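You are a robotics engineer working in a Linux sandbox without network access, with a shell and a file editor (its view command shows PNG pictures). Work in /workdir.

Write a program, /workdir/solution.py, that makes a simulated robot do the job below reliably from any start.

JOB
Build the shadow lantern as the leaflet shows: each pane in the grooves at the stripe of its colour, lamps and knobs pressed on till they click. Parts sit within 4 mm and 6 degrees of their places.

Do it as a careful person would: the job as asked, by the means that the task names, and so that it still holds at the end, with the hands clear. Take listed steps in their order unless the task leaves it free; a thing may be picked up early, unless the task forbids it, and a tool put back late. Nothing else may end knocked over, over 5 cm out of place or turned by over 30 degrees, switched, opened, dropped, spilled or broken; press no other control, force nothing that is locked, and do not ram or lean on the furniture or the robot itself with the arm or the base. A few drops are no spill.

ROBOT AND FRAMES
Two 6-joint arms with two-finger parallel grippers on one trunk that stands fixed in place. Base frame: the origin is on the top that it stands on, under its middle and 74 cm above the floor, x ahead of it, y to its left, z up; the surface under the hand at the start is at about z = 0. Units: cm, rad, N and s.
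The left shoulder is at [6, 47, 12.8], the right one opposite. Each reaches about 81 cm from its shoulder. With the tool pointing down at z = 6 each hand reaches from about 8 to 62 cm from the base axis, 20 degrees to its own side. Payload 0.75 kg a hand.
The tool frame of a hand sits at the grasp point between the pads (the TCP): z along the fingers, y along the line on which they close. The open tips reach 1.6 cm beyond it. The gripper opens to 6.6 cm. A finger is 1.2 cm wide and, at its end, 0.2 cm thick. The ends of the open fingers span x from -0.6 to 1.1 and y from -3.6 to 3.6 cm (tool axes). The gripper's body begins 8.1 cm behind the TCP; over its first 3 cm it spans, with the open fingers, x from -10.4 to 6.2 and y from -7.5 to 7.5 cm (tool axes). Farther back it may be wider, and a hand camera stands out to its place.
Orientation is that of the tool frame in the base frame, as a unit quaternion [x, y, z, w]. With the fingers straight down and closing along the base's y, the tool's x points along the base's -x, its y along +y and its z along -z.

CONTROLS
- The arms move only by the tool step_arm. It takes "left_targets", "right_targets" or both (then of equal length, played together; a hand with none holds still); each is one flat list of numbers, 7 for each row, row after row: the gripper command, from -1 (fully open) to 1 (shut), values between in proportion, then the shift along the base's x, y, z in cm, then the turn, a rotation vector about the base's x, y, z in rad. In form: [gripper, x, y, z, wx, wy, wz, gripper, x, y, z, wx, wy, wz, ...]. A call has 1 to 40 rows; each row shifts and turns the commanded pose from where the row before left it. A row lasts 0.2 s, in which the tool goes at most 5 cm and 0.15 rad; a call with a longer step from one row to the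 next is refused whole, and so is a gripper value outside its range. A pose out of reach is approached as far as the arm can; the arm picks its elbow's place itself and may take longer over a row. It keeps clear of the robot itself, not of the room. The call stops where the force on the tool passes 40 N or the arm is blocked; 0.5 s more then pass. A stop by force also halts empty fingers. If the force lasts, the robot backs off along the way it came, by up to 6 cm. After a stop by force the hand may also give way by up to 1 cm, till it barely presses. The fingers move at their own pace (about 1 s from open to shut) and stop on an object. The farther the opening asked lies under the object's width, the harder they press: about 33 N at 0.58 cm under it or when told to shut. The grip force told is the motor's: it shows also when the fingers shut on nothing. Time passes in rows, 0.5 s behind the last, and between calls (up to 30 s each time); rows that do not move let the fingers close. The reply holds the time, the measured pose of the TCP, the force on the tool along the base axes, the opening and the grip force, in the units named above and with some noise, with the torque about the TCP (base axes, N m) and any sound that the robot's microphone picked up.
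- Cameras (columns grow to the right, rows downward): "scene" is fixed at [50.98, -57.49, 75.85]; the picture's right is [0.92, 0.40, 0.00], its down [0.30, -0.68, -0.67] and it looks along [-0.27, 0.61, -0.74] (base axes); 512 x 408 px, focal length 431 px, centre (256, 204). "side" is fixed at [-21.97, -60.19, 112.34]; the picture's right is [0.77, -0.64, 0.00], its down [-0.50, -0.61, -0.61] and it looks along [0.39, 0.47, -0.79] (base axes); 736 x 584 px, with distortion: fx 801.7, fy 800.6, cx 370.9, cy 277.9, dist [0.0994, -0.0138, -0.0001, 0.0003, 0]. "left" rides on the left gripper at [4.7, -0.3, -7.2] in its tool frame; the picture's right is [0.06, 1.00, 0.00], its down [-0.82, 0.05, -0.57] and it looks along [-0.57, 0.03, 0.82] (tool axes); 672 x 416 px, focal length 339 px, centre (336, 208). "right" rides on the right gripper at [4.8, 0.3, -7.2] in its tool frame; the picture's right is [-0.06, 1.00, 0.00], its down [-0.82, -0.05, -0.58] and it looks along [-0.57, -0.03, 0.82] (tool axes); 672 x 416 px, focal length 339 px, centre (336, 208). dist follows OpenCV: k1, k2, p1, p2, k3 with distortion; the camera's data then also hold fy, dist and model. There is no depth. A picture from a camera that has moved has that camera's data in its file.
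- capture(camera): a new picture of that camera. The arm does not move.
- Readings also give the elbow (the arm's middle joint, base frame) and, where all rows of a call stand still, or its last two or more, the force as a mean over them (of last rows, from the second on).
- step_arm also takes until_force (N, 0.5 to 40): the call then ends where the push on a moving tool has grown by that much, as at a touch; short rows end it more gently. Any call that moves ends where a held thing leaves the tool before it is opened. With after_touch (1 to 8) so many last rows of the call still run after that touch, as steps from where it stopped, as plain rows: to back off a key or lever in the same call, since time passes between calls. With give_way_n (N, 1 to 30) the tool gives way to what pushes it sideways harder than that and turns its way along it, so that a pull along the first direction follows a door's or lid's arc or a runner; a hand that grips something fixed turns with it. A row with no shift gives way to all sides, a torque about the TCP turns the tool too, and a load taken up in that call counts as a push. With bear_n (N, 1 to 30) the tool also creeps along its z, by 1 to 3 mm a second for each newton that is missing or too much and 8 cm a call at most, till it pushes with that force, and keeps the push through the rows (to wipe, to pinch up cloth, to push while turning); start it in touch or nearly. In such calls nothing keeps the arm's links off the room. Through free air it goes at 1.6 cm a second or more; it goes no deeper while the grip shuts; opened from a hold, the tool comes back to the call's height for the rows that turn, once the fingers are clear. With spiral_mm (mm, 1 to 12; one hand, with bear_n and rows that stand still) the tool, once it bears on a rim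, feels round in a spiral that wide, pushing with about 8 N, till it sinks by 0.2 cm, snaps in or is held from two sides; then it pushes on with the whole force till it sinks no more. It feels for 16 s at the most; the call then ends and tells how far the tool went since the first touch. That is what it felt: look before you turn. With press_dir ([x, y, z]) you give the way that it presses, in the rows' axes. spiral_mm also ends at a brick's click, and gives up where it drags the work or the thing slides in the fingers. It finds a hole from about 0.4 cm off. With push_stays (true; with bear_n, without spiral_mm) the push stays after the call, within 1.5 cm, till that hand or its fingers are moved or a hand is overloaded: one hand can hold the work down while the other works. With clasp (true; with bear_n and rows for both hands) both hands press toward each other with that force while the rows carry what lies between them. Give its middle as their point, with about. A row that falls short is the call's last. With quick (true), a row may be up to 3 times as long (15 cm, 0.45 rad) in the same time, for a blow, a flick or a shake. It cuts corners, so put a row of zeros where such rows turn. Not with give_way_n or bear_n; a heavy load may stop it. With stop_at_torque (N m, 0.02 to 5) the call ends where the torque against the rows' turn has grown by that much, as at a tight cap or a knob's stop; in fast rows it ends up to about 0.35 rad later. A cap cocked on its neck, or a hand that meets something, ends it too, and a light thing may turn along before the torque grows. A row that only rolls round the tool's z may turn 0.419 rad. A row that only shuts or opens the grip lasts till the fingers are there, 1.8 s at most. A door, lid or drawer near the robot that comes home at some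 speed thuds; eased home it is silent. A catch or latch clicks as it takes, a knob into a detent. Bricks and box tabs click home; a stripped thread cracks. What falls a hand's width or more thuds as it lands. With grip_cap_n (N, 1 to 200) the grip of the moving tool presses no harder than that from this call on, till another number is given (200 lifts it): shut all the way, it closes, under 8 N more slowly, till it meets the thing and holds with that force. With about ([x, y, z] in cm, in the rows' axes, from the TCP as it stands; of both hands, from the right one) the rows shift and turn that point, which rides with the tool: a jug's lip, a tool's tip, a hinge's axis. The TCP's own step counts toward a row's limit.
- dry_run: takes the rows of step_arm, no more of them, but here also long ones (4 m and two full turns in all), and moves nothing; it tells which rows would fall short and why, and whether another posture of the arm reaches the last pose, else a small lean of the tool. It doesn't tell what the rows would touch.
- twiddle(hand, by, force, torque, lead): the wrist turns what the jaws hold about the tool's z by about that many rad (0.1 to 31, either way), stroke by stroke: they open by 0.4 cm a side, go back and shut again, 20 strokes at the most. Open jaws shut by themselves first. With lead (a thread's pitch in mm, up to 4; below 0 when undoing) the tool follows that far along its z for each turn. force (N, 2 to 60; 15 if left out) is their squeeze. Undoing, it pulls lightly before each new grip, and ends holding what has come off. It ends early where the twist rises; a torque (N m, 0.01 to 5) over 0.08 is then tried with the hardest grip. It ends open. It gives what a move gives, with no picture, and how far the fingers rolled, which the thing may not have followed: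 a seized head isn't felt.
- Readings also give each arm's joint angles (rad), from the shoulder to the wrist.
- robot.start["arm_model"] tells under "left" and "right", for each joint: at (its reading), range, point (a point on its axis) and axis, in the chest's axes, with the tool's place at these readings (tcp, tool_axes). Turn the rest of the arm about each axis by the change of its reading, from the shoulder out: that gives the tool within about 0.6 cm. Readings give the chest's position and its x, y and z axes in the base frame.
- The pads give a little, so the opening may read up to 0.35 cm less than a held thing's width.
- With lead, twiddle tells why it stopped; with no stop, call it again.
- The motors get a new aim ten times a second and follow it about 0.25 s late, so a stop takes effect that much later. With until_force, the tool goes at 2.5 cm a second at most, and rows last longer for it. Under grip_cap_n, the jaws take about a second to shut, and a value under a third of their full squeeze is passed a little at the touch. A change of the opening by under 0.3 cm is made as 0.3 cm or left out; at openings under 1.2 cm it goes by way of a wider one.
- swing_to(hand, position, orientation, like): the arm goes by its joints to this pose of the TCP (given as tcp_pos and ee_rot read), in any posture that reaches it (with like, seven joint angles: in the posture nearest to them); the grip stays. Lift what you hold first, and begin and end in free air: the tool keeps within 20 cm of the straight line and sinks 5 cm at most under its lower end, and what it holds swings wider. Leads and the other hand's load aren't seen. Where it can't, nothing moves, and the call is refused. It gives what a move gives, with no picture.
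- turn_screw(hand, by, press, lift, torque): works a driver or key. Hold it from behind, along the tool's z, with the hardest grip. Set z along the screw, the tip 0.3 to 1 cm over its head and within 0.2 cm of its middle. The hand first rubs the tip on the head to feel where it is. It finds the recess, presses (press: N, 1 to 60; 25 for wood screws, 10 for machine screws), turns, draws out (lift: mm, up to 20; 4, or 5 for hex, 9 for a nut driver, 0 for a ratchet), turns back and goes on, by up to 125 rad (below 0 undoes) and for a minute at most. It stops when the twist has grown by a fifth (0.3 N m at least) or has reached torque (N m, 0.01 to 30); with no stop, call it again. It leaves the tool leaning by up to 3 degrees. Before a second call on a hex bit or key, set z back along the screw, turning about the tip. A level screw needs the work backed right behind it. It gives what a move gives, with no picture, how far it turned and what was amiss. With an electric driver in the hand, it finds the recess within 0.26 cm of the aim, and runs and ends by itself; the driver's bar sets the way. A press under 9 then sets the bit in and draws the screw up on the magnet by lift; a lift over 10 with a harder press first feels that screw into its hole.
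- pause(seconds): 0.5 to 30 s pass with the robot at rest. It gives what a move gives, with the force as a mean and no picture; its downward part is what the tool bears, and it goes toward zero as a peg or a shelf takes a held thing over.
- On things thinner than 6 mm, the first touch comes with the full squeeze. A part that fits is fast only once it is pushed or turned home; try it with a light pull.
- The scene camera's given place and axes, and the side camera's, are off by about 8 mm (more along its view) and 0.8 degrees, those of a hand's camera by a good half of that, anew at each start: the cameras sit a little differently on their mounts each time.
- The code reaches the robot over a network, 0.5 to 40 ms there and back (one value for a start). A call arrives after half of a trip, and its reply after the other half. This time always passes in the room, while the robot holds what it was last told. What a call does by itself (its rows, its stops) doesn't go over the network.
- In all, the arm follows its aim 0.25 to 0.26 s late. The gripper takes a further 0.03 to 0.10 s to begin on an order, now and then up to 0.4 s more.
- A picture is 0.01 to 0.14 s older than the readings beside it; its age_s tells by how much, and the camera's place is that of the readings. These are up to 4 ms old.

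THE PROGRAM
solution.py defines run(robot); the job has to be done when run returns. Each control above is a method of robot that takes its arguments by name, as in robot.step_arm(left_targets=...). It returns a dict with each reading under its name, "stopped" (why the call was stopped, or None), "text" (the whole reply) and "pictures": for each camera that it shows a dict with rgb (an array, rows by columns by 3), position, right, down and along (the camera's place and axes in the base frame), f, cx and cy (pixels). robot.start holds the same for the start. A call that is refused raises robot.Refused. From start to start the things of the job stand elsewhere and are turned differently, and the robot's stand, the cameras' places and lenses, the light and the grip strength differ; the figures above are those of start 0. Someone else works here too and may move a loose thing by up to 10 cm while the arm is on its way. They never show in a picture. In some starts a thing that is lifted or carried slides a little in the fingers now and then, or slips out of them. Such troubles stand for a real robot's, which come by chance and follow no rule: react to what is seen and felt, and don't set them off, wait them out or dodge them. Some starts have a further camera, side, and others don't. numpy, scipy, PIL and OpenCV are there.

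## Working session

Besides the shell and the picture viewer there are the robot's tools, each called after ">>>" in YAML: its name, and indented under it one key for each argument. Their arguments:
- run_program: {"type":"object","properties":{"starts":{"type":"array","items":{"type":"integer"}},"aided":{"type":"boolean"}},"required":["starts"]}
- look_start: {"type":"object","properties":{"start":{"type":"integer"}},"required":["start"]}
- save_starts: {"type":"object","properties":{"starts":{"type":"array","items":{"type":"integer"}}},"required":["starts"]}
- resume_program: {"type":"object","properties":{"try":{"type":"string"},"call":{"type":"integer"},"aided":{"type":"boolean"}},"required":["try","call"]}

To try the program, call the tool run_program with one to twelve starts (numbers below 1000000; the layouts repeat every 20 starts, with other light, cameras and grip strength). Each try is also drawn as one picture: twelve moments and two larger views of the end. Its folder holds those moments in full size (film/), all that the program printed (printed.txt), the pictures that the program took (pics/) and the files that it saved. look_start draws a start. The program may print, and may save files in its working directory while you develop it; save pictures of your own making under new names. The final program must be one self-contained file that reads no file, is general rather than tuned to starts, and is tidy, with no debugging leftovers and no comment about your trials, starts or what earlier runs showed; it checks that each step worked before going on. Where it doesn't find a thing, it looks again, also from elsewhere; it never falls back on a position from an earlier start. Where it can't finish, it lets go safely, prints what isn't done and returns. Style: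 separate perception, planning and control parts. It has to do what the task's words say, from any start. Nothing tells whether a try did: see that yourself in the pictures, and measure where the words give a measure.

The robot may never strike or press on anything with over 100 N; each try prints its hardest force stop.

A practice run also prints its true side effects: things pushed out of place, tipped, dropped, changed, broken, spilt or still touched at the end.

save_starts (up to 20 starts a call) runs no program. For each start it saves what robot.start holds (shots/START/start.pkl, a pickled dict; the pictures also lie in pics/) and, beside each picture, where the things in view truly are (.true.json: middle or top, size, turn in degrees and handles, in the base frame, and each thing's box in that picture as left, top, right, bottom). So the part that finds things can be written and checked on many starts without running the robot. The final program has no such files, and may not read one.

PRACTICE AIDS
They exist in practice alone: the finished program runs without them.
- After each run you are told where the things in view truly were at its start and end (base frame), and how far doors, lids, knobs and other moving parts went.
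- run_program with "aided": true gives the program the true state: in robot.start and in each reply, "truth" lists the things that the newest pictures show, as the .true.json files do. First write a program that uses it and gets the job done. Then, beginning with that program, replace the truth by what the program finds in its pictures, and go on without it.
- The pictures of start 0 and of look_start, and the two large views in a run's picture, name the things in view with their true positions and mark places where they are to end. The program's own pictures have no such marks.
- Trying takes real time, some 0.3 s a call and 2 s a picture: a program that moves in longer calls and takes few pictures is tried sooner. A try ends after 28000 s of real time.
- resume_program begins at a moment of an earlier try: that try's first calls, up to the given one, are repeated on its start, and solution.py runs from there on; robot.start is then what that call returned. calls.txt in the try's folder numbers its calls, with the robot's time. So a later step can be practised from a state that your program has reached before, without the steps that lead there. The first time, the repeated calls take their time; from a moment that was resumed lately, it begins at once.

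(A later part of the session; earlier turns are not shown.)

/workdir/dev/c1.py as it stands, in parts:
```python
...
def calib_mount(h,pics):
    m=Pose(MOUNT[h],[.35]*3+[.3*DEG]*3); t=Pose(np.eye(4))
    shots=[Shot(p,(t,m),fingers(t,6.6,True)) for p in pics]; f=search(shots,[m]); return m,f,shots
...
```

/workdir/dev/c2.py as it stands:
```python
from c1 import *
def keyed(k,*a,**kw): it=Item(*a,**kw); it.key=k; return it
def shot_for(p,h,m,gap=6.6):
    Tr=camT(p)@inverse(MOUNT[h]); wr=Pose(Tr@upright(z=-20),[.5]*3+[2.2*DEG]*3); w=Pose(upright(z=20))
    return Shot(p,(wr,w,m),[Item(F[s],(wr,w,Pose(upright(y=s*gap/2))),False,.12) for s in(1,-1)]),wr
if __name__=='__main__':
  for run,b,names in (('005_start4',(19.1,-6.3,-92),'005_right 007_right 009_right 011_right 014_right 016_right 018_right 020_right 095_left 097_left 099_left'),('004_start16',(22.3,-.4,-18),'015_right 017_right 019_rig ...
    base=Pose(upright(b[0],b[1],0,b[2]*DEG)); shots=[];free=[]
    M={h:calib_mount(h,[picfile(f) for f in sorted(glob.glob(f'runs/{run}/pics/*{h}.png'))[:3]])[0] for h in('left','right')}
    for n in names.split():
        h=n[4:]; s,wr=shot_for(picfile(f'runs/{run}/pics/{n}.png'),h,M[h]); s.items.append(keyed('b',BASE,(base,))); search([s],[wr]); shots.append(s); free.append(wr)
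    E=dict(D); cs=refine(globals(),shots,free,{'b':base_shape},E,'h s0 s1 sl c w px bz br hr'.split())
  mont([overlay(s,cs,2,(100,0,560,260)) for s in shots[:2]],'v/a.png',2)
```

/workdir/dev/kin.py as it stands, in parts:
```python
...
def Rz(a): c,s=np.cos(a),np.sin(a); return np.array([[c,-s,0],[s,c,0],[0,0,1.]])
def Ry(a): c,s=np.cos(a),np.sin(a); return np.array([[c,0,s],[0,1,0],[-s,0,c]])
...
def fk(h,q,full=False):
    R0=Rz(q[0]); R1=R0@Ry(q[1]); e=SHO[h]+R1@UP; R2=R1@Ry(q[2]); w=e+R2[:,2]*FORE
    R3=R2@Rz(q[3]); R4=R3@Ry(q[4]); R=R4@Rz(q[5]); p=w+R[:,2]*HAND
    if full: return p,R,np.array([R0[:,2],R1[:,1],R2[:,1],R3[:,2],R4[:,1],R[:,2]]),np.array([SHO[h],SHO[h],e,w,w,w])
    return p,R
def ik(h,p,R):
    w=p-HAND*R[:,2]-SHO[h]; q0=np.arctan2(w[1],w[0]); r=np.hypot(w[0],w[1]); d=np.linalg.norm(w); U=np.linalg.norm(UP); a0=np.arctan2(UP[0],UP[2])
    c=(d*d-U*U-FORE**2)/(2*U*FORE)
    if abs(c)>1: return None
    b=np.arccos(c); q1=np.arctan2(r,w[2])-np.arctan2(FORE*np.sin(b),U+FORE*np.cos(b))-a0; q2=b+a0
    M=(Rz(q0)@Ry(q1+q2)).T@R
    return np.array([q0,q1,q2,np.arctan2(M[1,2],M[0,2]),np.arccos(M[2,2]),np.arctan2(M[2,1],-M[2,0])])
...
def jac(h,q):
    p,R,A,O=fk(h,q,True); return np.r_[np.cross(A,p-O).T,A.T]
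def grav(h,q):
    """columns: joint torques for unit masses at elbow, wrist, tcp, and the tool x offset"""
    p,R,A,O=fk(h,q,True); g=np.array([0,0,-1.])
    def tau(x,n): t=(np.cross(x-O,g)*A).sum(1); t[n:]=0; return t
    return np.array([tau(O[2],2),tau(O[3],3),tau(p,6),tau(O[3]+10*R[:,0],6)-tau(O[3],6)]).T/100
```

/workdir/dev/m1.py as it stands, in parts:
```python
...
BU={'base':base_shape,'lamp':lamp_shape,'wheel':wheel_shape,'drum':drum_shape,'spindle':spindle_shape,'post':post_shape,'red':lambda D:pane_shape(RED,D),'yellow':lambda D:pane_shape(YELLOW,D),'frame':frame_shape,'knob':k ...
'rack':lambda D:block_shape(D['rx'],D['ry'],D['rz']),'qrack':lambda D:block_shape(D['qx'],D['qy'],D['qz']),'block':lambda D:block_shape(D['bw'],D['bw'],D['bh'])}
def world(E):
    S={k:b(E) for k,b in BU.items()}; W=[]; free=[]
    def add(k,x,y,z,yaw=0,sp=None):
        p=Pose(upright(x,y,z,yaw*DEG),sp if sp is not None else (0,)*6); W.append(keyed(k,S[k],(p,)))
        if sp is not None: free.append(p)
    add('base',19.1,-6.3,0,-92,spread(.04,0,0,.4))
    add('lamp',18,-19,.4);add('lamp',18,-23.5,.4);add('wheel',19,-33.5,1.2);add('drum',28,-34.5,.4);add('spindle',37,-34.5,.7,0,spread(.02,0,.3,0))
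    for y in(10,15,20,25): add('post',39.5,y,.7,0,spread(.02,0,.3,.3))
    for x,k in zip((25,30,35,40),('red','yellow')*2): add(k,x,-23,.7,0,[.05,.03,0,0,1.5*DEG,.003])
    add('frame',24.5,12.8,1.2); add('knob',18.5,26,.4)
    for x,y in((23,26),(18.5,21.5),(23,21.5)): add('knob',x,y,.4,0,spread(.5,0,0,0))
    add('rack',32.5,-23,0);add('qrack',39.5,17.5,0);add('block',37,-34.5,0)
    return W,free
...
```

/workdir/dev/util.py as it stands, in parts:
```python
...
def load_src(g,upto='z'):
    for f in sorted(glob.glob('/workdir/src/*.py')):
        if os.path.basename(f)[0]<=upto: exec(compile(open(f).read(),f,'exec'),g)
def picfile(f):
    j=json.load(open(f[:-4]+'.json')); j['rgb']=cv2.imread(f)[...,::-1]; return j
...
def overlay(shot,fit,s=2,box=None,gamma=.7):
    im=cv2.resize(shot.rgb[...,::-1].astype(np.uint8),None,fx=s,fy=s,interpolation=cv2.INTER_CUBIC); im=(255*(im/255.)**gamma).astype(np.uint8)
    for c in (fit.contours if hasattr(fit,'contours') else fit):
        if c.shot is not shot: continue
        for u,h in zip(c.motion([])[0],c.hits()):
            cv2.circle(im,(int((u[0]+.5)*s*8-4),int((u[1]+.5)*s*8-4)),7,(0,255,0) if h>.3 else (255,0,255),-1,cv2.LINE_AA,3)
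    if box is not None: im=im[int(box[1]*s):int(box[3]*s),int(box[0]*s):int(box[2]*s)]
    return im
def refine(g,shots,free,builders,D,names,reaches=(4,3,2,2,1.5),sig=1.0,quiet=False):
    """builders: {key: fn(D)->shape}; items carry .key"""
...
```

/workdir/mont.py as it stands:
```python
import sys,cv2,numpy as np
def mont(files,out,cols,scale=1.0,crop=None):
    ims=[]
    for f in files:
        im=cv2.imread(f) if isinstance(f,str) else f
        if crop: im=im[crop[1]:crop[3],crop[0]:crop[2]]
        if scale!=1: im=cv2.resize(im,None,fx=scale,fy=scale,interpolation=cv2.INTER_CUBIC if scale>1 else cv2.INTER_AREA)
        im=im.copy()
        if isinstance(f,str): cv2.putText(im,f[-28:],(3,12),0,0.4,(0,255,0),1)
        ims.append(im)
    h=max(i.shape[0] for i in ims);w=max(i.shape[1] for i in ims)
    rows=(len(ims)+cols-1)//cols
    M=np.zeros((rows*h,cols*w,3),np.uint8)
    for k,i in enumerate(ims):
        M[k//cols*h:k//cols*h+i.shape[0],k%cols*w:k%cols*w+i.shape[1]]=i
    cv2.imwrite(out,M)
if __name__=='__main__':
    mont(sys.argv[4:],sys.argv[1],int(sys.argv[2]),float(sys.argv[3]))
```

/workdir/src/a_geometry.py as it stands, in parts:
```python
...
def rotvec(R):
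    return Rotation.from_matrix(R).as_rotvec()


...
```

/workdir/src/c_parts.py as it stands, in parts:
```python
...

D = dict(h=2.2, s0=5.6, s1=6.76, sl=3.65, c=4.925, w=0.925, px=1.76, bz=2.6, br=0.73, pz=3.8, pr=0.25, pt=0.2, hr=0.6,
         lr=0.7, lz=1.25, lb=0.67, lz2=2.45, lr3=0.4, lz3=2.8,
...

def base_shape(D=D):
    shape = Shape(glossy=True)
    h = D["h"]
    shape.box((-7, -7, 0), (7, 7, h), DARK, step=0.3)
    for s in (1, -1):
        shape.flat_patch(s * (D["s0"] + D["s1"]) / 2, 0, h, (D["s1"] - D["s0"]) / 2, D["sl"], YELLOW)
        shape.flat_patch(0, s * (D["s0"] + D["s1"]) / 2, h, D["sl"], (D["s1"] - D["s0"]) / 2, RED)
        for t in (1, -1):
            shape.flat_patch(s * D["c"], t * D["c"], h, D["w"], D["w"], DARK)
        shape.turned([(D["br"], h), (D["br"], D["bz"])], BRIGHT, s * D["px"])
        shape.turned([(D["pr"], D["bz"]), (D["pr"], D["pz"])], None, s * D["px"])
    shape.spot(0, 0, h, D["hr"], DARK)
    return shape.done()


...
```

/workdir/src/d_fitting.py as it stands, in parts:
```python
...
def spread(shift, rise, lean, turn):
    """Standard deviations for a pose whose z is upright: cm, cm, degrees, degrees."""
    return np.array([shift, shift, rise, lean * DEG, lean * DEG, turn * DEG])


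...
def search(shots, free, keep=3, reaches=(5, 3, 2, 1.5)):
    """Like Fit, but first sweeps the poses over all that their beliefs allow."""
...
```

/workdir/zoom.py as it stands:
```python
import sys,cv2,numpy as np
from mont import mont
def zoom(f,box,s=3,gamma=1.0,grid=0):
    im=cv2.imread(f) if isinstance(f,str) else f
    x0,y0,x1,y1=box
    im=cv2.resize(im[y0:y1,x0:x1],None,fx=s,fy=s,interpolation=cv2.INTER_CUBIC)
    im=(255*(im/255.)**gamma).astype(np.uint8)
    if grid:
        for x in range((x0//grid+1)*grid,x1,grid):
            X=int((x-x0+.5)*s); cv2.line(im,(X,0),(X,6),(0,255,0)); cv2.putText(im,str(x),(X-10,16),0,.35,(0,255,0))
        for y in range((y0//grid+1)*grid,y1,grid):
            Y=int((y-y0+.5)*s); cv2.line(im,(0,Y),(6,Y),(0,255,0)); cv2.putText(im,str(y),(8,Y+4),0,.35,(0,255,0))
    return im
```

View /workdir/v/a.png

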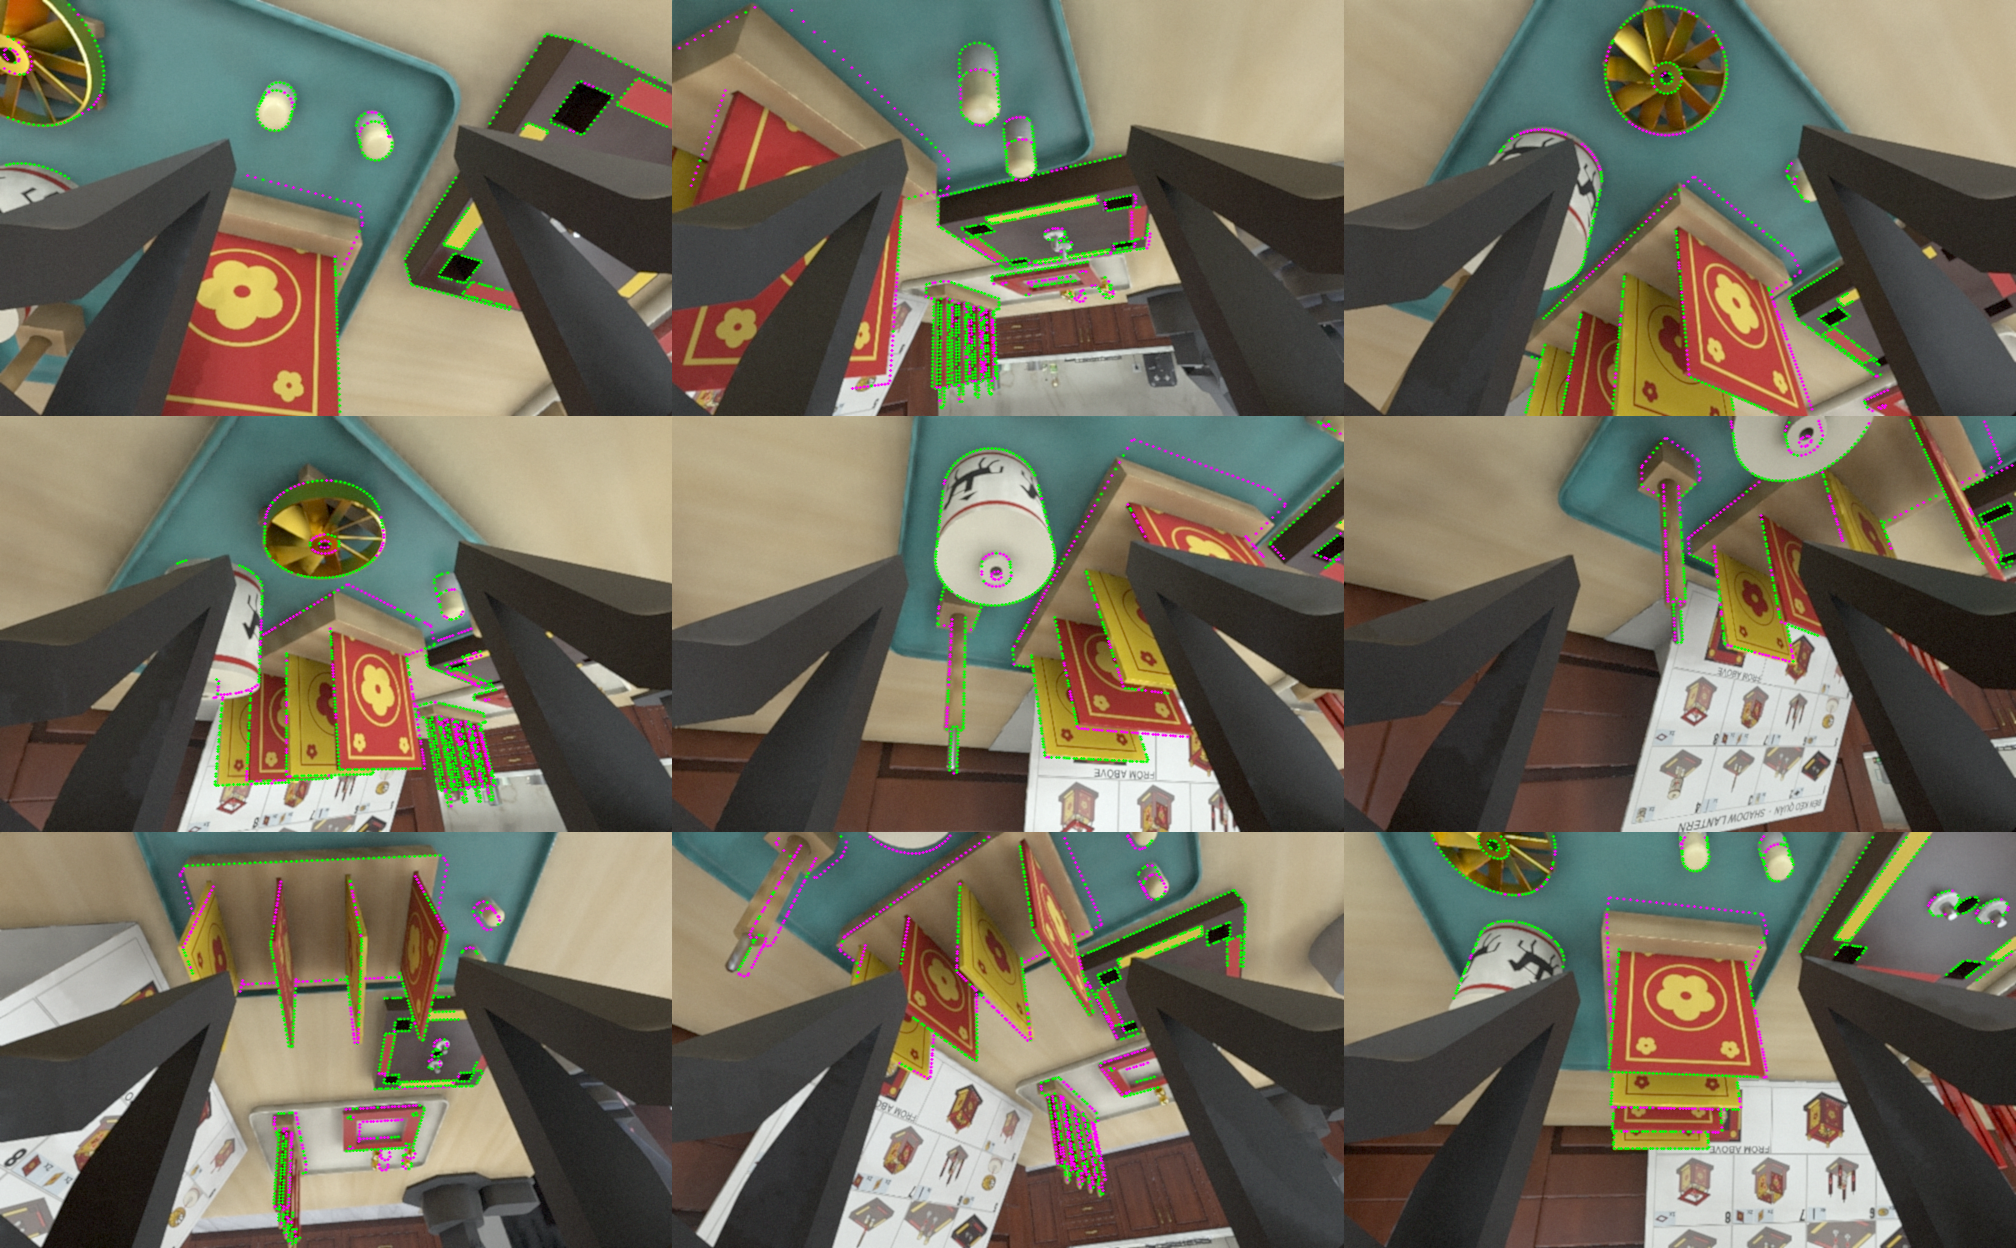

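View /workdir/v/b.png

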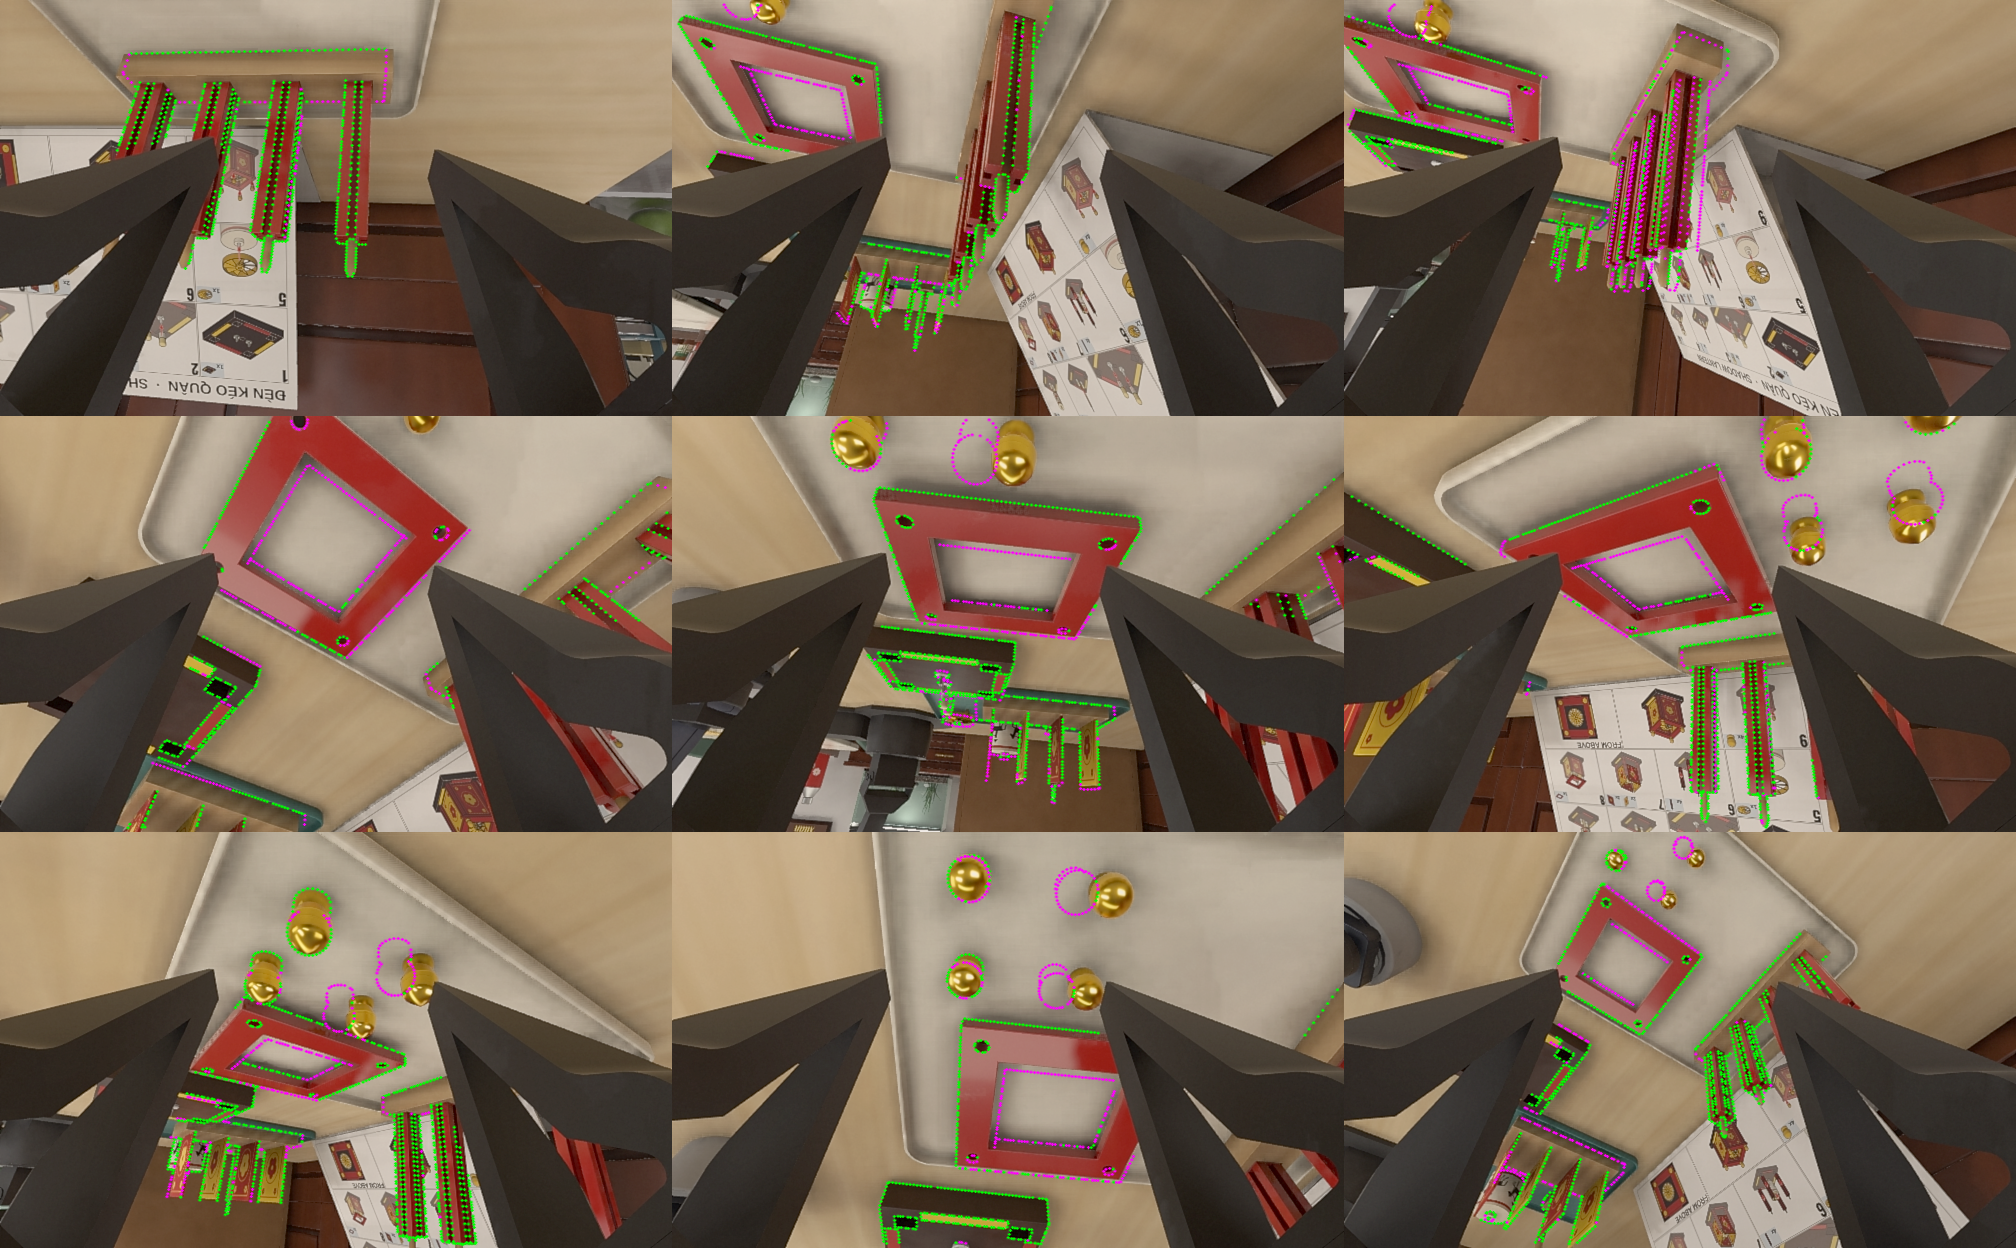

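```bash
cd /workdir && sed -i 's/for x,y in((23,26),(18.5,21.5),(23,21.5))/for x,y in((24.5,26),(18.5,21.5),(24.5,21.5))/' dev/m1.py && sed -i 's/fi=3.5/fi=3.8/; s/rx=10.0/rx=9.0/; s/qy=9.3/qy=9.5/; s/dh=6.2/dh=6.1/; s/bw=1.4/bw=1.2/' src/c_parts.py && cat > dev/m2.py <<'E'
from m1 import *
run='005_start4'; E=dict(D); W,wf=world(E)
M={h:calib_mount(h,[picfile(f) for f in sorted(glob.glob(f'runs/{run}/pics/*{h}.png'))[:3]])[0] for h in('left','right')}
shots=[];free=[];ims=[]
for n in '040_right 042_right 046_right 048_right 052_right 055_right 059_right 061_right 064_right 069_left 073_left 075_left 078_left 081_left 083_left 085_left 088_left 091_left'.split():
    h=n[4:]; s,wr=shot_for(picfile(f'runs/{run}/pics/{n}.png'),h,M[h]); s.items+=W; f=search([s],[wr],keep=5); shots.append(s); free.append(wr)
names='lr lz lb lz2 lr3 lz3 wr wh wb wo dr dh db dt do sr sz sp st ow oz og op opz ot aw ah at fw fi fh fr fc kr kz kb kc rx ry rz qx qy qz bw bh'.split()
cs=refine(globals(),shots,free+wf,BU,E,names,reaches=(7,6,5,4,3),sig=.3)
for s,wr in zip(shots,free): search([s],[wr],keep=5)
cs=refine(globals(),shots,free+wf,BU,E,names,reaches=(5,4,3,2,2,1.5),sig=.3)
for p in wf: print(p.T[:3,3],np.degrees(rotvec(p.T[:3,:3])))
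ims=[overlay(s,cs,1) for s in shots]
mont(ims[:9],'v/a.png',3);mont(ims[9:],'v/b.png',3)
pickle.dump(E,open('dev/E.pkl','wb'))
E
time python3 dev/m2.py | grep -v "count changed"
```

```text
med 0.416 lr=0.723(0.005) lz=1.096(0.021) lb=0.697(0.005) lz2=2.438(0.018) lr3=0.479(0.077) lz3=2.661(0.062) wr=2.740(0.006) wh=1.043(0.013) wb=0.694(0.006) wo=0.264(0.008) dr=2.909(0.004) dh=6.399(0.016) db=0.786(0.010) dt=6.967(0.023) do=0.277(0.011) sr=0.582(0.006) sz=10.506(0.032) sp=0.149(0.008) st=12.831(0.058) ow=0.882(0.002) oz=12.700(0.300) og=0.228(0.003) op=0.300(0.005) opz=14.522(0.038) ot=14.832(0.025) aw=4.350(0.300) ah=10.700(0.300) at=0.109(0.003) fw=6.061(0.005) fi=3.869(0.004) fh=0.665(0.006) fr=0.352(0.006) fc=4.868(0.006) kr=0.750(0.300) kz=0.500(0.300) kb=0.849(0.004) kc=1.175(0.021) rx=9.026(0.006) ry=5.100(0.300) rz=2.200(0.300) qx=1.651(0.008) qy=9.747(0.016) qz=2.200(0.300) bw=1.357(0.012) bh=2.200(0.300)
med 0.307 lr=0.719(0.005) lz=1.066(0.023) lb=0.696(0.005) lz2=2.444(0.019) lr3=0.476(0.087) lz3=2.657(0.069) wr=2.758(0.007) wh=1.042(0.015) wb=0.693(0.007) wo=0.261(0.010) dr=2.915(0.005) dh=6.400(0.015) db=0.795(0.012) dt=6.964(0.023) do=0.278(0.012) sr=0.601(0.005) sz=10.607(0.024) sp=0.200(0.009) st=12.853(0.033) ow=0.877(0.002) oz=12.700(0.300) og=0.224(0.003) op=0.300(0.005) opz=14.531(0.041) ot=14.844(0.031) aw=4.350(0.300) ah=10.700(0.300) at=0.117(0.003) fw=6.058(0.005) fi=3.872(0.005) fh=0.670(0.007) fr=0.347(0.007) fc=4.871(0.007) kr=0.750(0.300) kz=0.500(0.300) kb=0.848(0.004) kc=1.157(0.027) rx=9.021(0.007) ry=5.100(0.300) rz=2.200(0.300) qx=1.626(0.010) qy=9.753(0.017) qz=2.200(0.300) bw=1.391(0.012) bh=2.200(0.300)
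[19.143 -6.257  0.   ] [  0.     -0.    -91.995]
[ 37.003 -34.521   0.7  ] [-0.275 -0.414  0.   ]
[39.497 10.004  0.7  ] [ 0.091 -0.309 -0.005]
[39.491 14.996  0.7  ] [ 0.168 -0.224 -0.078]
[39.486 19.979  0.7  ] [ 0.114 -0.223 -0.049]
[39.494 24.98   0.7  ] [ 0.164 -0.162  0.094]
[ 25.022 -22.989   0.7  ] [-0.     1.384 -0.099]
[ 30.029 -23.02    0.7  ] [-0.    -1.358 -0.148]
[ 35.02  -22.989   0.7  ] [-0.    -1.353 -0.066]
[ 40.019 -22.993   0.7  ] [-0.    -1.22  -0.186]
[24.53  25.949  0.4  ] [ 0. -0.  0.]
[18.511 21.467  0.4  ] [ 0. -0.  0.]
[24.504 21.482  0.4  ] [-0. -0. -0.]
real	0m58.042s
user	1m21.754s
sys	0m0.579s
```

```bash
cd /workdir && python3 - <<'E'
import pickle,re
E=pickle.load(open('dev/E.pkl','rb'))
E.update(oz=12.63,aw=4.352,ah=10.69,kr=0.74,kz=0.46,ry=5.13,rz=2.23,qz=2.23,bh=2.23,fh=.78,fw=6.09,fc=4.9,fi=3.89,kc=1.4)
s=open('src/c_parts.py').read()
a=s.index('D = dict('); b=s.index('def base_shape')
s=s[:a]+'D = dict('+', '.join(f'{k}={float(v):.3f}' for k,v in E.items())+')\n\n\n'+s[b:]
open('src/c_parts.py','w').write(s)
s=open('dev/m1.py').read()
s=s.replace("add('frame',24.5,12.8,1.2)","add('frame',24.5,12.8,1.2,0,spread(.03,.1,0,0))").replace("add('rack',32.5,-23,0)","add('rack',32.5,-23,0)")
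open('dev/m1.py','w').write(s)
s=open('dev/m2.py').read()
s=s.replace("qz bw bh'","qz bw bh c w h'")
open('dev/m2.py','w').write(s)
E
time python3 dev/m2.py | grep -v "count changed"
```

```text
med 0.292 lr=0.720(0.005) lz=1.112(0.021) lb=0.696(0.005) lz2=2.455(0.022) lr3=0.579(0.037) lz3=2.637(0.037) wr=2.734(0.006) wh=1.010(0.013) wb=0.693(0.006) wo=0.264(0.008) dr=2.917(0.004) dh=6.362(0.015) db=0.790(0.009) dt=6.950(0.020) do=0.279(0.010) sr=0.587(0.006) sz=10.505(0.024) sp=0.165(0.008) st=12.733(0.042) ow=0.877(0.002) oz=12.642(0.013) og=0.225(0.003) op=0.303(0.004) opz=14.497(0.033) ot=14.776(0.024) aw=4.305(0.005) ah=10.587(0.009) at=0.142(0.004) fw=6.048(0.005) fi=3.907(0.004) fh=0.757(0.007) fr=0.354(0.006) fc=4.889(0.006) kr=0.751(0.005) kz=0.335(0.050) kb=0.849(0.004) kc=1.122(0.026) rx=9.008(0.006) ry=5.392(0.006) rz=2.600(0.014) qx=1.615(0.008) qy=9.770(0.013) qz=2.394(0.018) bw=1.373(0.011) bh=2.480(0.035) c=4.918(0.005) w=0.908(0.005) h=2.241(0.005)
med 0.22 lr=0.718(0.005) lz=1.109(0.023) lb=0.698(0.005) lz2=2.441(0.029) lr3=0.610(0.026) lz3=2.615(0.030) wr=2.744(0.007) wh=1.031(0.015) wb=0.692(0.007) wo=0.263(0.010) dr=2.922(0.005) dh=6.358(0.016) db=0.800(0.010) dt=6.940(0.021) do=0.280(0.010) sr=0.600(0.005) sz=10.529(0.024) sp=0.201(0.009) st=12.645(0.043) ow=0.876(0.002) oz=12.656(0.015) og=0.223(0.003) op=0.303(0.005) opz=14.509(0.035) ot=14.781(0.026) aw=4.309(0.006) ah=10.605(0.009) at=0.143(0.004) fw=6.051(0.005) fi=3.908(0.005) fh=0.755(0.007) fr=0.356(0.006) fc=4.890(0.007) kr=0.755(0.006) kz=0.146(0.034) kb=0.851(0.004) kc=1.108(0.030) rx=9.004(0.006) ry=5.409(0.006) rz=2.605(0.015) qx=1.611(0.009) qy=9.764(0.014) qz=2.409(0.019) bw=1.386(0.010) bh=2.468(0.033) c=4.918(0.005) w=0.907(0.005) h=2.248(0.006)
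[19.14  -6.265  0.   ] [  0.    -0.   -92.04]
[ 37.006 -34.514   0.7  ] [-0.223 -0.259  0.   ]
[39.502 10.015  0.7  ] [ 0.037 -0.243 -0.028]
[39.508 15.016  0.7  ] [ 0.096 -0.245 -0.019]
[39.503 20.013  0.7  ] [ 0.017 -0.238 -0.112]
[39.493 25.     0.7  ] [-0.024 -0.195 -0.131]
[ 24.999 -22.996   0.7  ] [0.    1.59  0.002]
[ 30.02  -23.019   0.7  ] [-0.    -1.12  -0.111]
[ 35.014 -22.993   0.7  ] [ 0.    -1.086 -0.106]
[ 40.024 -22.992   0.7  ] [ 0.    -0.952 -0.109]
[24.508 12.836  1.095] [ 0. -0. -0.]
[24.484 26.011  0.4  ] [-0. -0.  0.]
[18.516 21.532  0.4  ] [ 0. -0. -0.]
[24.488 21.543  0.4  ] [-0. -0. -0.]
real	1m1.601s
user	1m27.117s
sys	0m0.545s
```

View /workdir/v/b.png

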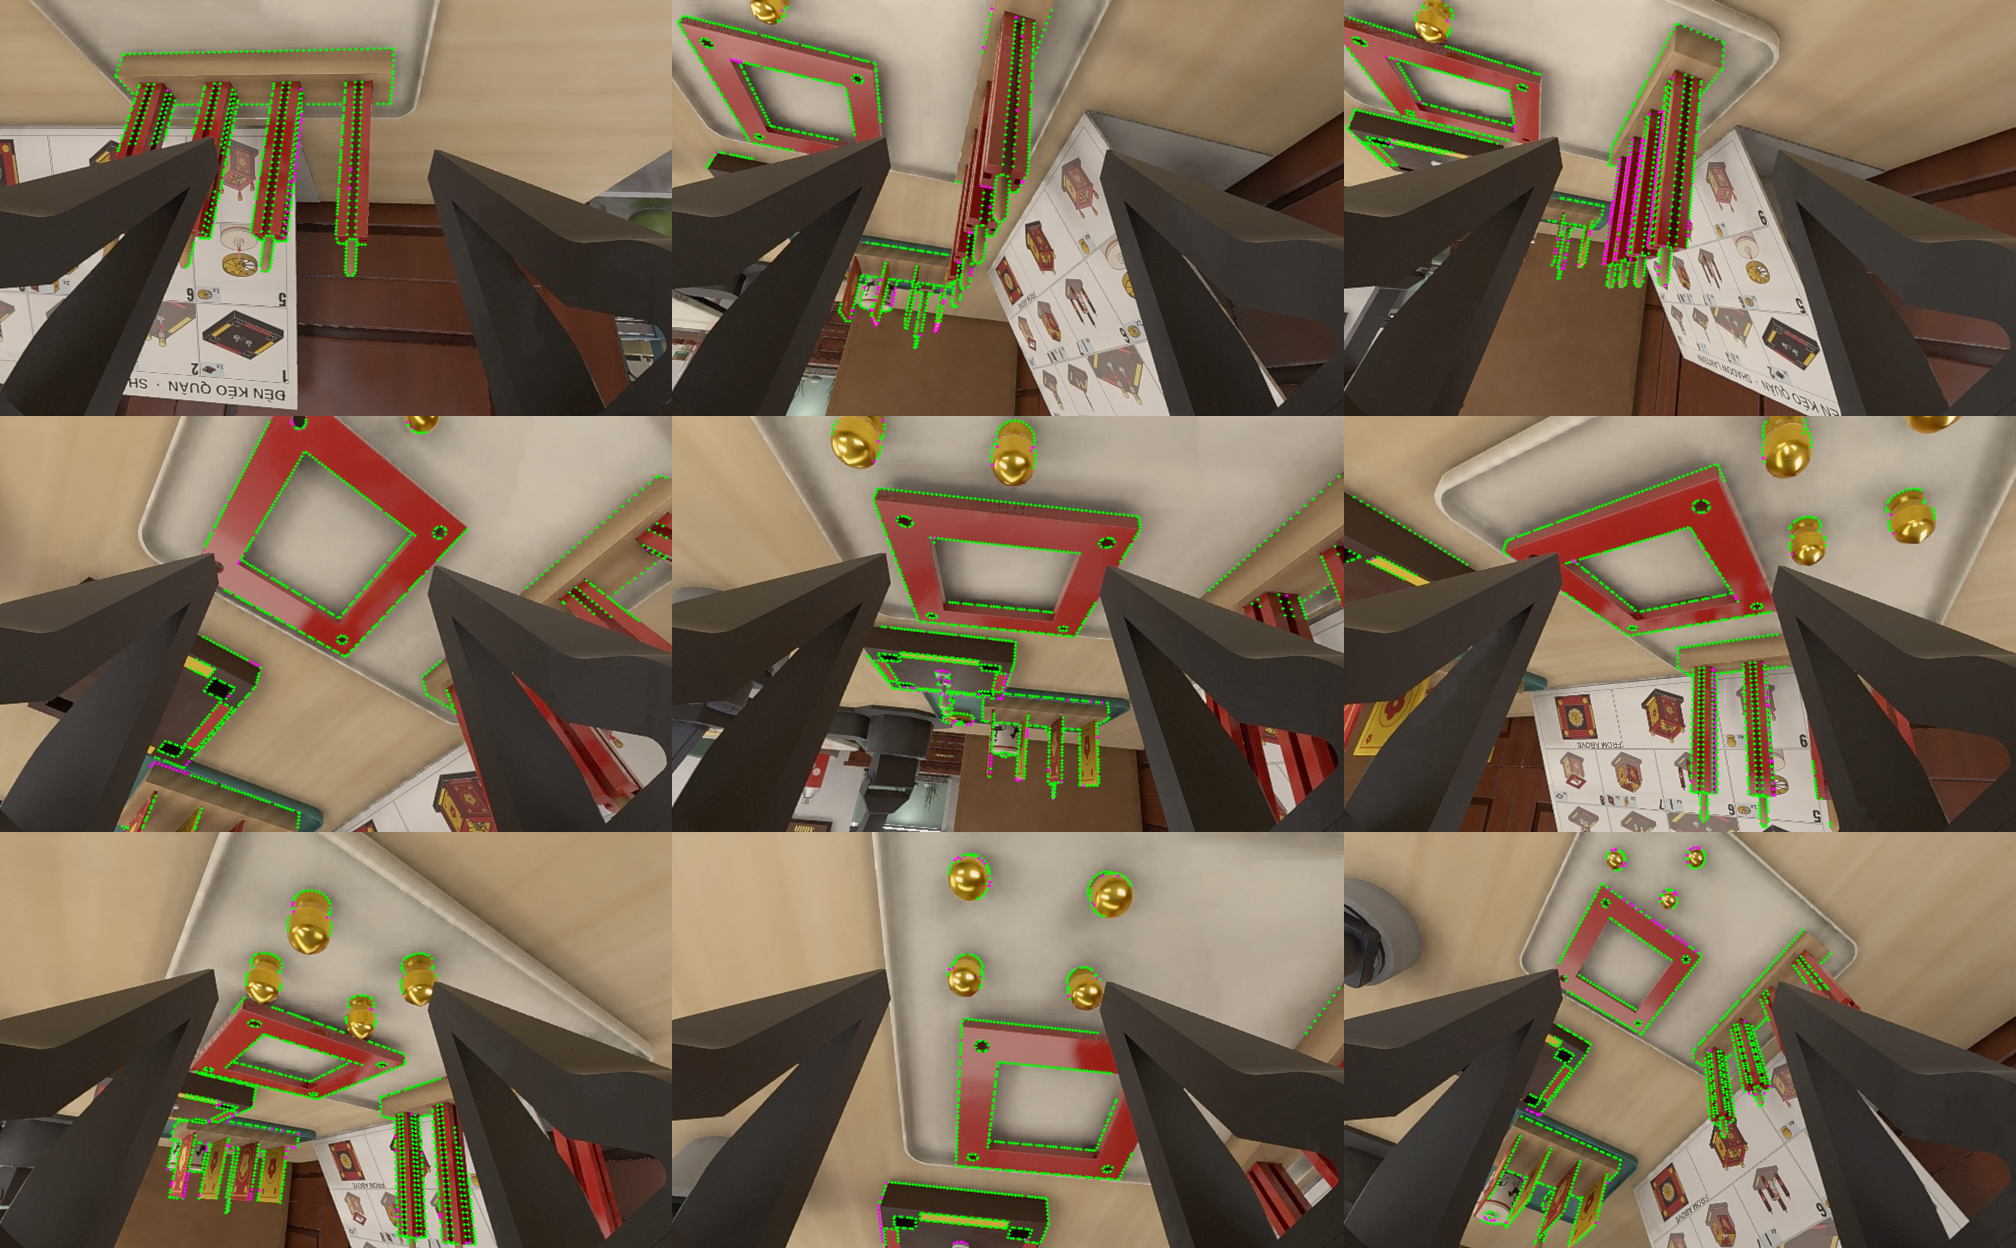

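```bash
cd /workdir && python3 - <<'E'
import pickle,re
E=pickle.load(open('dev/E.pkl','rb'))
E.update(h=2.22,c=4.91,w=.92,lr=.71,lz=1.1,lb=.69,lz2=2.45,lr3=.45,lz3=2.75,wr=2.75,wh=1.0,wb=.7,wo=.27,dr=2.91,dh=6.4,db=.8,dt=7.0,do=.28,sr=.6,sz=10.6,sp=.2,st=12.8,ow=.877,oz=12.68,og=.225,op=.3,opz=14.52,ot=14.85,aw=4.31,ah=10.62,at=.145,fw=6.06,fi=3.9,fh=.78,fr=.355,fc=4.9,kr=.755,kz=.45,kb=.85,kc=1.2,rx=9,ry=5.4,rz=2.6,qx=1.61,qy=9.77,qz=2.4,bw=1.39,bh=2.45)
s=open('src/c_parts.py').read()
a=s.index('D = dict('); b=s.index('def base_shape')
s=s[:a]+'D = dict('+', '.join(f'{k}={float(v):.3f}' for k,v in E.items())+')\n\n\n'+s[b:]
open('src/c_parts.py','w').write(s)
E
python3 dev/c1.py; cat > dev/c4.py <<'E'
from util import *; load_src(globals())
import kin
out=pickle.load(open('dev/c1.pkl','rb'))
def feats(h,q,dq,which):
    J=kin.jac(h,q); p,R=kin.fk(h,q); cols=[];pri=[]
    def add(c,s): cols.append(c); pri.append(s)
    for k in range(6): add(J[:,k],.03)
    if 'base' in which:
        for k in range(3): add(np.eye(6)[k],.06 if k<2 else .01)
        add(np.r_[np.cross([0,0,1],p-[25,0,0]),0,0,1],.006)
    if 'mount' in which:
        for k in range(3):
            add(np.r_[R[:,k],0,0,0],.15); add(np.r_[np.cross(R[:,k],R@[-4.7,0,7.2]),R[:,k]],.01)
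    if 'sag' in which:
        G=kin.grav(h,q)@np.array([.5,1.,1.,0])
        for k in range(1,5): add(J[:,k]*G[k],.1)
    if 'sag2' in which:
        G=kin.grav(h,q)
        for k in range(3,6): add(J[:,k]*G[k,3],.1)
    if 'lash' in which:
        for k in range(6): add(J[:,k]*np.sign(dq[k]),.01)
    if 'gl' in which:
        G=kin.grav(h,q)@np.array([0,0,1.,.3])
        for k in range(3,6): add(J[:,k]*np.tanh(G[k]/.01),.01)
    if 'gain' in which:
        for k in range(6): add(J[:,k]*q[k],.02)
    if 'harm' in which:
        for k in range(6): add(J[:,k]*np.sin(q[k]),.02);add(J[:,k]*np.cos(q[k]),.02)
    if 'harm2' in which:
        for k in range(6): add(J[:,k]*np.sin(2*q[k]),.01);add(J[:,k]*np.cos(2*q[k]),.01)
    if 'dh' in which:
        _,_,A,O=kin.fk(h,q,True)
        R0=kin.Rz(q[0]);R1=R0@kin.Ry(q[1]);R2=R1@kin.Ry(q[2]);R3=R2@kin.Rz(q[3]);R4=R3@kin.Ry(q[4])
        for Rk,o in((np.eye(3),O[0]),(R0,O[0]),(R1,O[2]),(R2,O[3]),(R3,O[3]),(R4,O[3])):
            for k in range(3): add(np.r_[Rk[:,k],0,0,0],.1); add(np.r_[np.cross(Rk[:,k],p-o),Rk[:,k]],.003)
    return np.array(cols).T,np.array(pri)
def run(which,show=False):
  res=[]
  for (run,h),Dd in out.items():
    A=[];y=[];W=[];pq=None
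    for tag,Tr,Tt,cov,sh,cmd in Dd[:21]:
        q=kin.ik(h,Tr[:3,3],Tr[:3,:3]); dq=q-pq if pq is not None else q*0; pq=q
        if sh[0]<.85: continue
        F,pri=feats(h,q,dq,which); e=np.r_[Tt[:3,3]-Tr[:3,3],rotvec(Tt[:3,:3]@Tr[:3,:3].T)]
        R=Tt[:3,:3]; z=R[:,2]*20; M=np.zeros((6,6)); M[:3,:3]=R; M[3:,3:]=R; M[:3,3:]=np.cross(R.T,z).T
        A.append(F);y.append(e);W.append(np.linalg.inv(M@cov@M.T+np.diag([.04]*3+[.002]*3)**2))
    def solve(ix): return np.linalg.solve(sum(A[i].T@W[i]@A[i] for i in ix)+np.diag(pri**-2.),sum(A[i].T@W[i]@y[i] for i in ix))
    r=np.array([y[i]-A[i]@solve([j for j in range(len(A)) if j!=i]) for i in range(len(A))]); res.append(r)
    if show: print(run,h,(1000*solve(range(len(A)))).round().astype(int))
  r=np.vstack(res); print(which,'loo rms mm',10*r[:,:3].std(0),'deg',np.degrees(r[:,3:].std(0)))
if __name__=='__main__':
  for w in ['','base mount','base mount sag','base mount sag sag2','base mount lash','base mount gl','base mount gain','base mount harm','base mount dh','base mount sag lash','base mount sag harm','base mount sag harm lash','base mount sag gl lash','base mount sag gl lash harm','base mount sag gl lash harm harm2 dh']: run(w.split())
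  run('base mount sag gl lash'.split(),True)
E
python3 dev/c4.py
```

```text
006_start2 right mount [ 0.016  0.138  0.803  0.007 -0.004  0.001] (np.float64(0.969855097665762), 384)
shares [1.   0.95 0.93 0.96 1.   0.94 0.95 1.   0.93 0.96 0.97 1.   1.   0.95 1.   0.95 0.91 1.   0.9  0.94 0.94 0.93 0.94 0.94 0.93 0.94 0.95 0.94 0.95 0.95 0.94 0.94 0.94 0.94 0.93 0.94 0.94] 0.0641620481336439
006_start2 left mount [-0.403 -0.276 -0.076  0.001  0.003 -0.005] (np.float64(0.9471009738664043), 376)
shares [0.95 0.99 0.98 0.99 0.98 0.99 0.94 0.99 1.   0.91 0.97 0.91 0.98 0.93 0.93 0.93 0.95 0.92 0.93 0.98 0.98] 0.05248305911109561
006_start7 right mount [-0.371 -0.122  0.147  0.004 -0.007  0.001] (np.float64(0.9387393136023189), 380)
shares [0.99 0.94 0.93 0.93 0.95 0.86 0.91 0.96 0.89 0.94 0.93 0.97 0.96 0.92 0.99 0.95 0.87 1.   0.91 0.92 0.93 0.93 0.93 0.92 0.92 0.92 0.93 0.93 0.92 0.92 0.93 0.92 0.92 0.92 0.93 0.93 0.92] 0.057609564549214134
006_start7 left mount [0.012 0.406 0.421 0.    0.001 0.015] (np.float64(0.9406657106495308), 384)
shares [0.96 1.   1.   1.   1.   1.   0.96 1.   1.   0.92 1.   1.   0.92 0.95 0.99 0.94 0.94 0.99 0.99 1.   0.98] 0.06718842188517253
006_start11 right mount [ 0.257  0.145  0.513  0.007 -0.01   0.004] (np.float64(0.9382378408530107), 384)
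shares [1.   0.99 0.97 1.   0.99 0.91 0.99 1.   1.   1.   1.   1.   0.96 1.   0.97 0.9  1.   0.97 0.99 0.99 0.99 0.99 0.99 0.98 0.98 0.99 0.99 0.98 0.99 0.99 0.99 0.98 0.99 0.99 0.99 0.99 0.99] 0.05260829023412756
006_start11 left mount [-0.053  0.295 -0.327  0.006  0.006  0.004] (np.float64(0.9540654580960882), 376)
shares [1.   0.96 0.99 1.   0.94 1.   1.   0.89 1.   1.   0.98 0.99 0.9  0.99 0.95 0.95 0.93 1.   0.95 0.96 0.93] 0.05300963492620559
[] loo rms mm [1.188 0.908 0.833] deg [0.127 0.26  0.115]
['base', 'mount'] loo rms mm [0.427 0.459 0.617] deg [0.132 0.119 0.079]
['base', 'mount', 'sag'] loo rms mm [0.452 0.438 0.598] deg [0.13  0.117 0.066]
['base', 'mount', 'sag', 'sag2'] loo rms mm [0.443 0.43  0.601] deg [0.131 0.115 0.057]
['base', 'mount', 'lash'] loo rms mm [0.422 0.454 0.629] deg [0.126 0.113 0.082]
['base', 'mount', 'gl'] loo rms mm [0.437 0.443 0.619] deg [0.131 0.119 0.064]
['base', 'mount', 'gain'] loo rms mm [0.399 0.436 0.602] deg [0.126 0.116 0.071]
['base', 'mount', 'harm'] loo rms mm [0.408 0.438 0.612] deg [0.127 0.117 0.07 ]
['base', 'mount', 'dh'] loo rms mm [0.304 0.295 0.281] deg [0.071 0.081 0.041]
['base', 'mount', 'sag', 'lash'] loo rms mm [0.443 0.428 0.613] deg [0.125 0.113 0.07 ]
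['base', 'mount', 'sag', 'harm'] loo rms mm [0.401 0.413 0.6  ] deg [0.125 0.113 0.068]
['base', 'mount', 'sag', 'harm', 'lash'] loo rms mm [0.39  0.416 0.63 ] deg [0.118 0.11  0.07 ]
['base', 'mount', 'sag', 'gl', 'lash'] loo rms mm [0.445 0.428 0.613] deg [0.124 0.111 0.066]
['base', 'mount', 'sag', 'gl', 'lash', 'harm'] loo rms mm [0.391 0.418 0.64 ] deg [0.119 0.106 0.065]
['base', 'mount', 'sag', 'gl', 'lash', 'harm', 'harm2', 'dh'] loo rms mm [0.299 0.283 0.307] deg [0.068 0.073 0.052]
006_start2 right [ -1   1   2  14 -13 -44 -26 -60   0  -1 270  -3 -59  -6 -82  -4   3   0   2  13   0   0   0   0   0   0   0   0   2]
006_start2 left [  -7    0   18   10   -3   -4  -15   26   -1    2  207    8   54   -4 -134   -2   -1  -33   22    8    0    0    0    0    0    0    0    1    3]
006_start7 right [ -15   17  -48   32   32   30  -25  -73    0    2  266    3   14  -10 -135    3    3   55  -25  -12    0   -1   -1    0   -1    1    0    0    2]
006_start7 left [-33   2  15  75 -28  -1   1 -76  -1  13 155   7  79  -2 -64  -2  -1 -29  27  25   0   0   0   0   0   0   0   0   2]
006_start11 right [ -1   3  -4 -15  14  35  17  17  -1   5 207  -4 -39  -5 -23   5   0   2   5  13   0   0   0   0   0   0   0   0   2]
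006_start11 left [ -17   15   -9   56    7    8   32  -72    0   -2   93    4   43   -1 -138    0   -7    2    6   20    0    0    1    0    1    0   -1   -1    1]
['base', 'mount', 'sag', 'gl', 'lash'] loo rms mm [0.445 0.428 0.613] deg [0.124 0.111 0.066]
```

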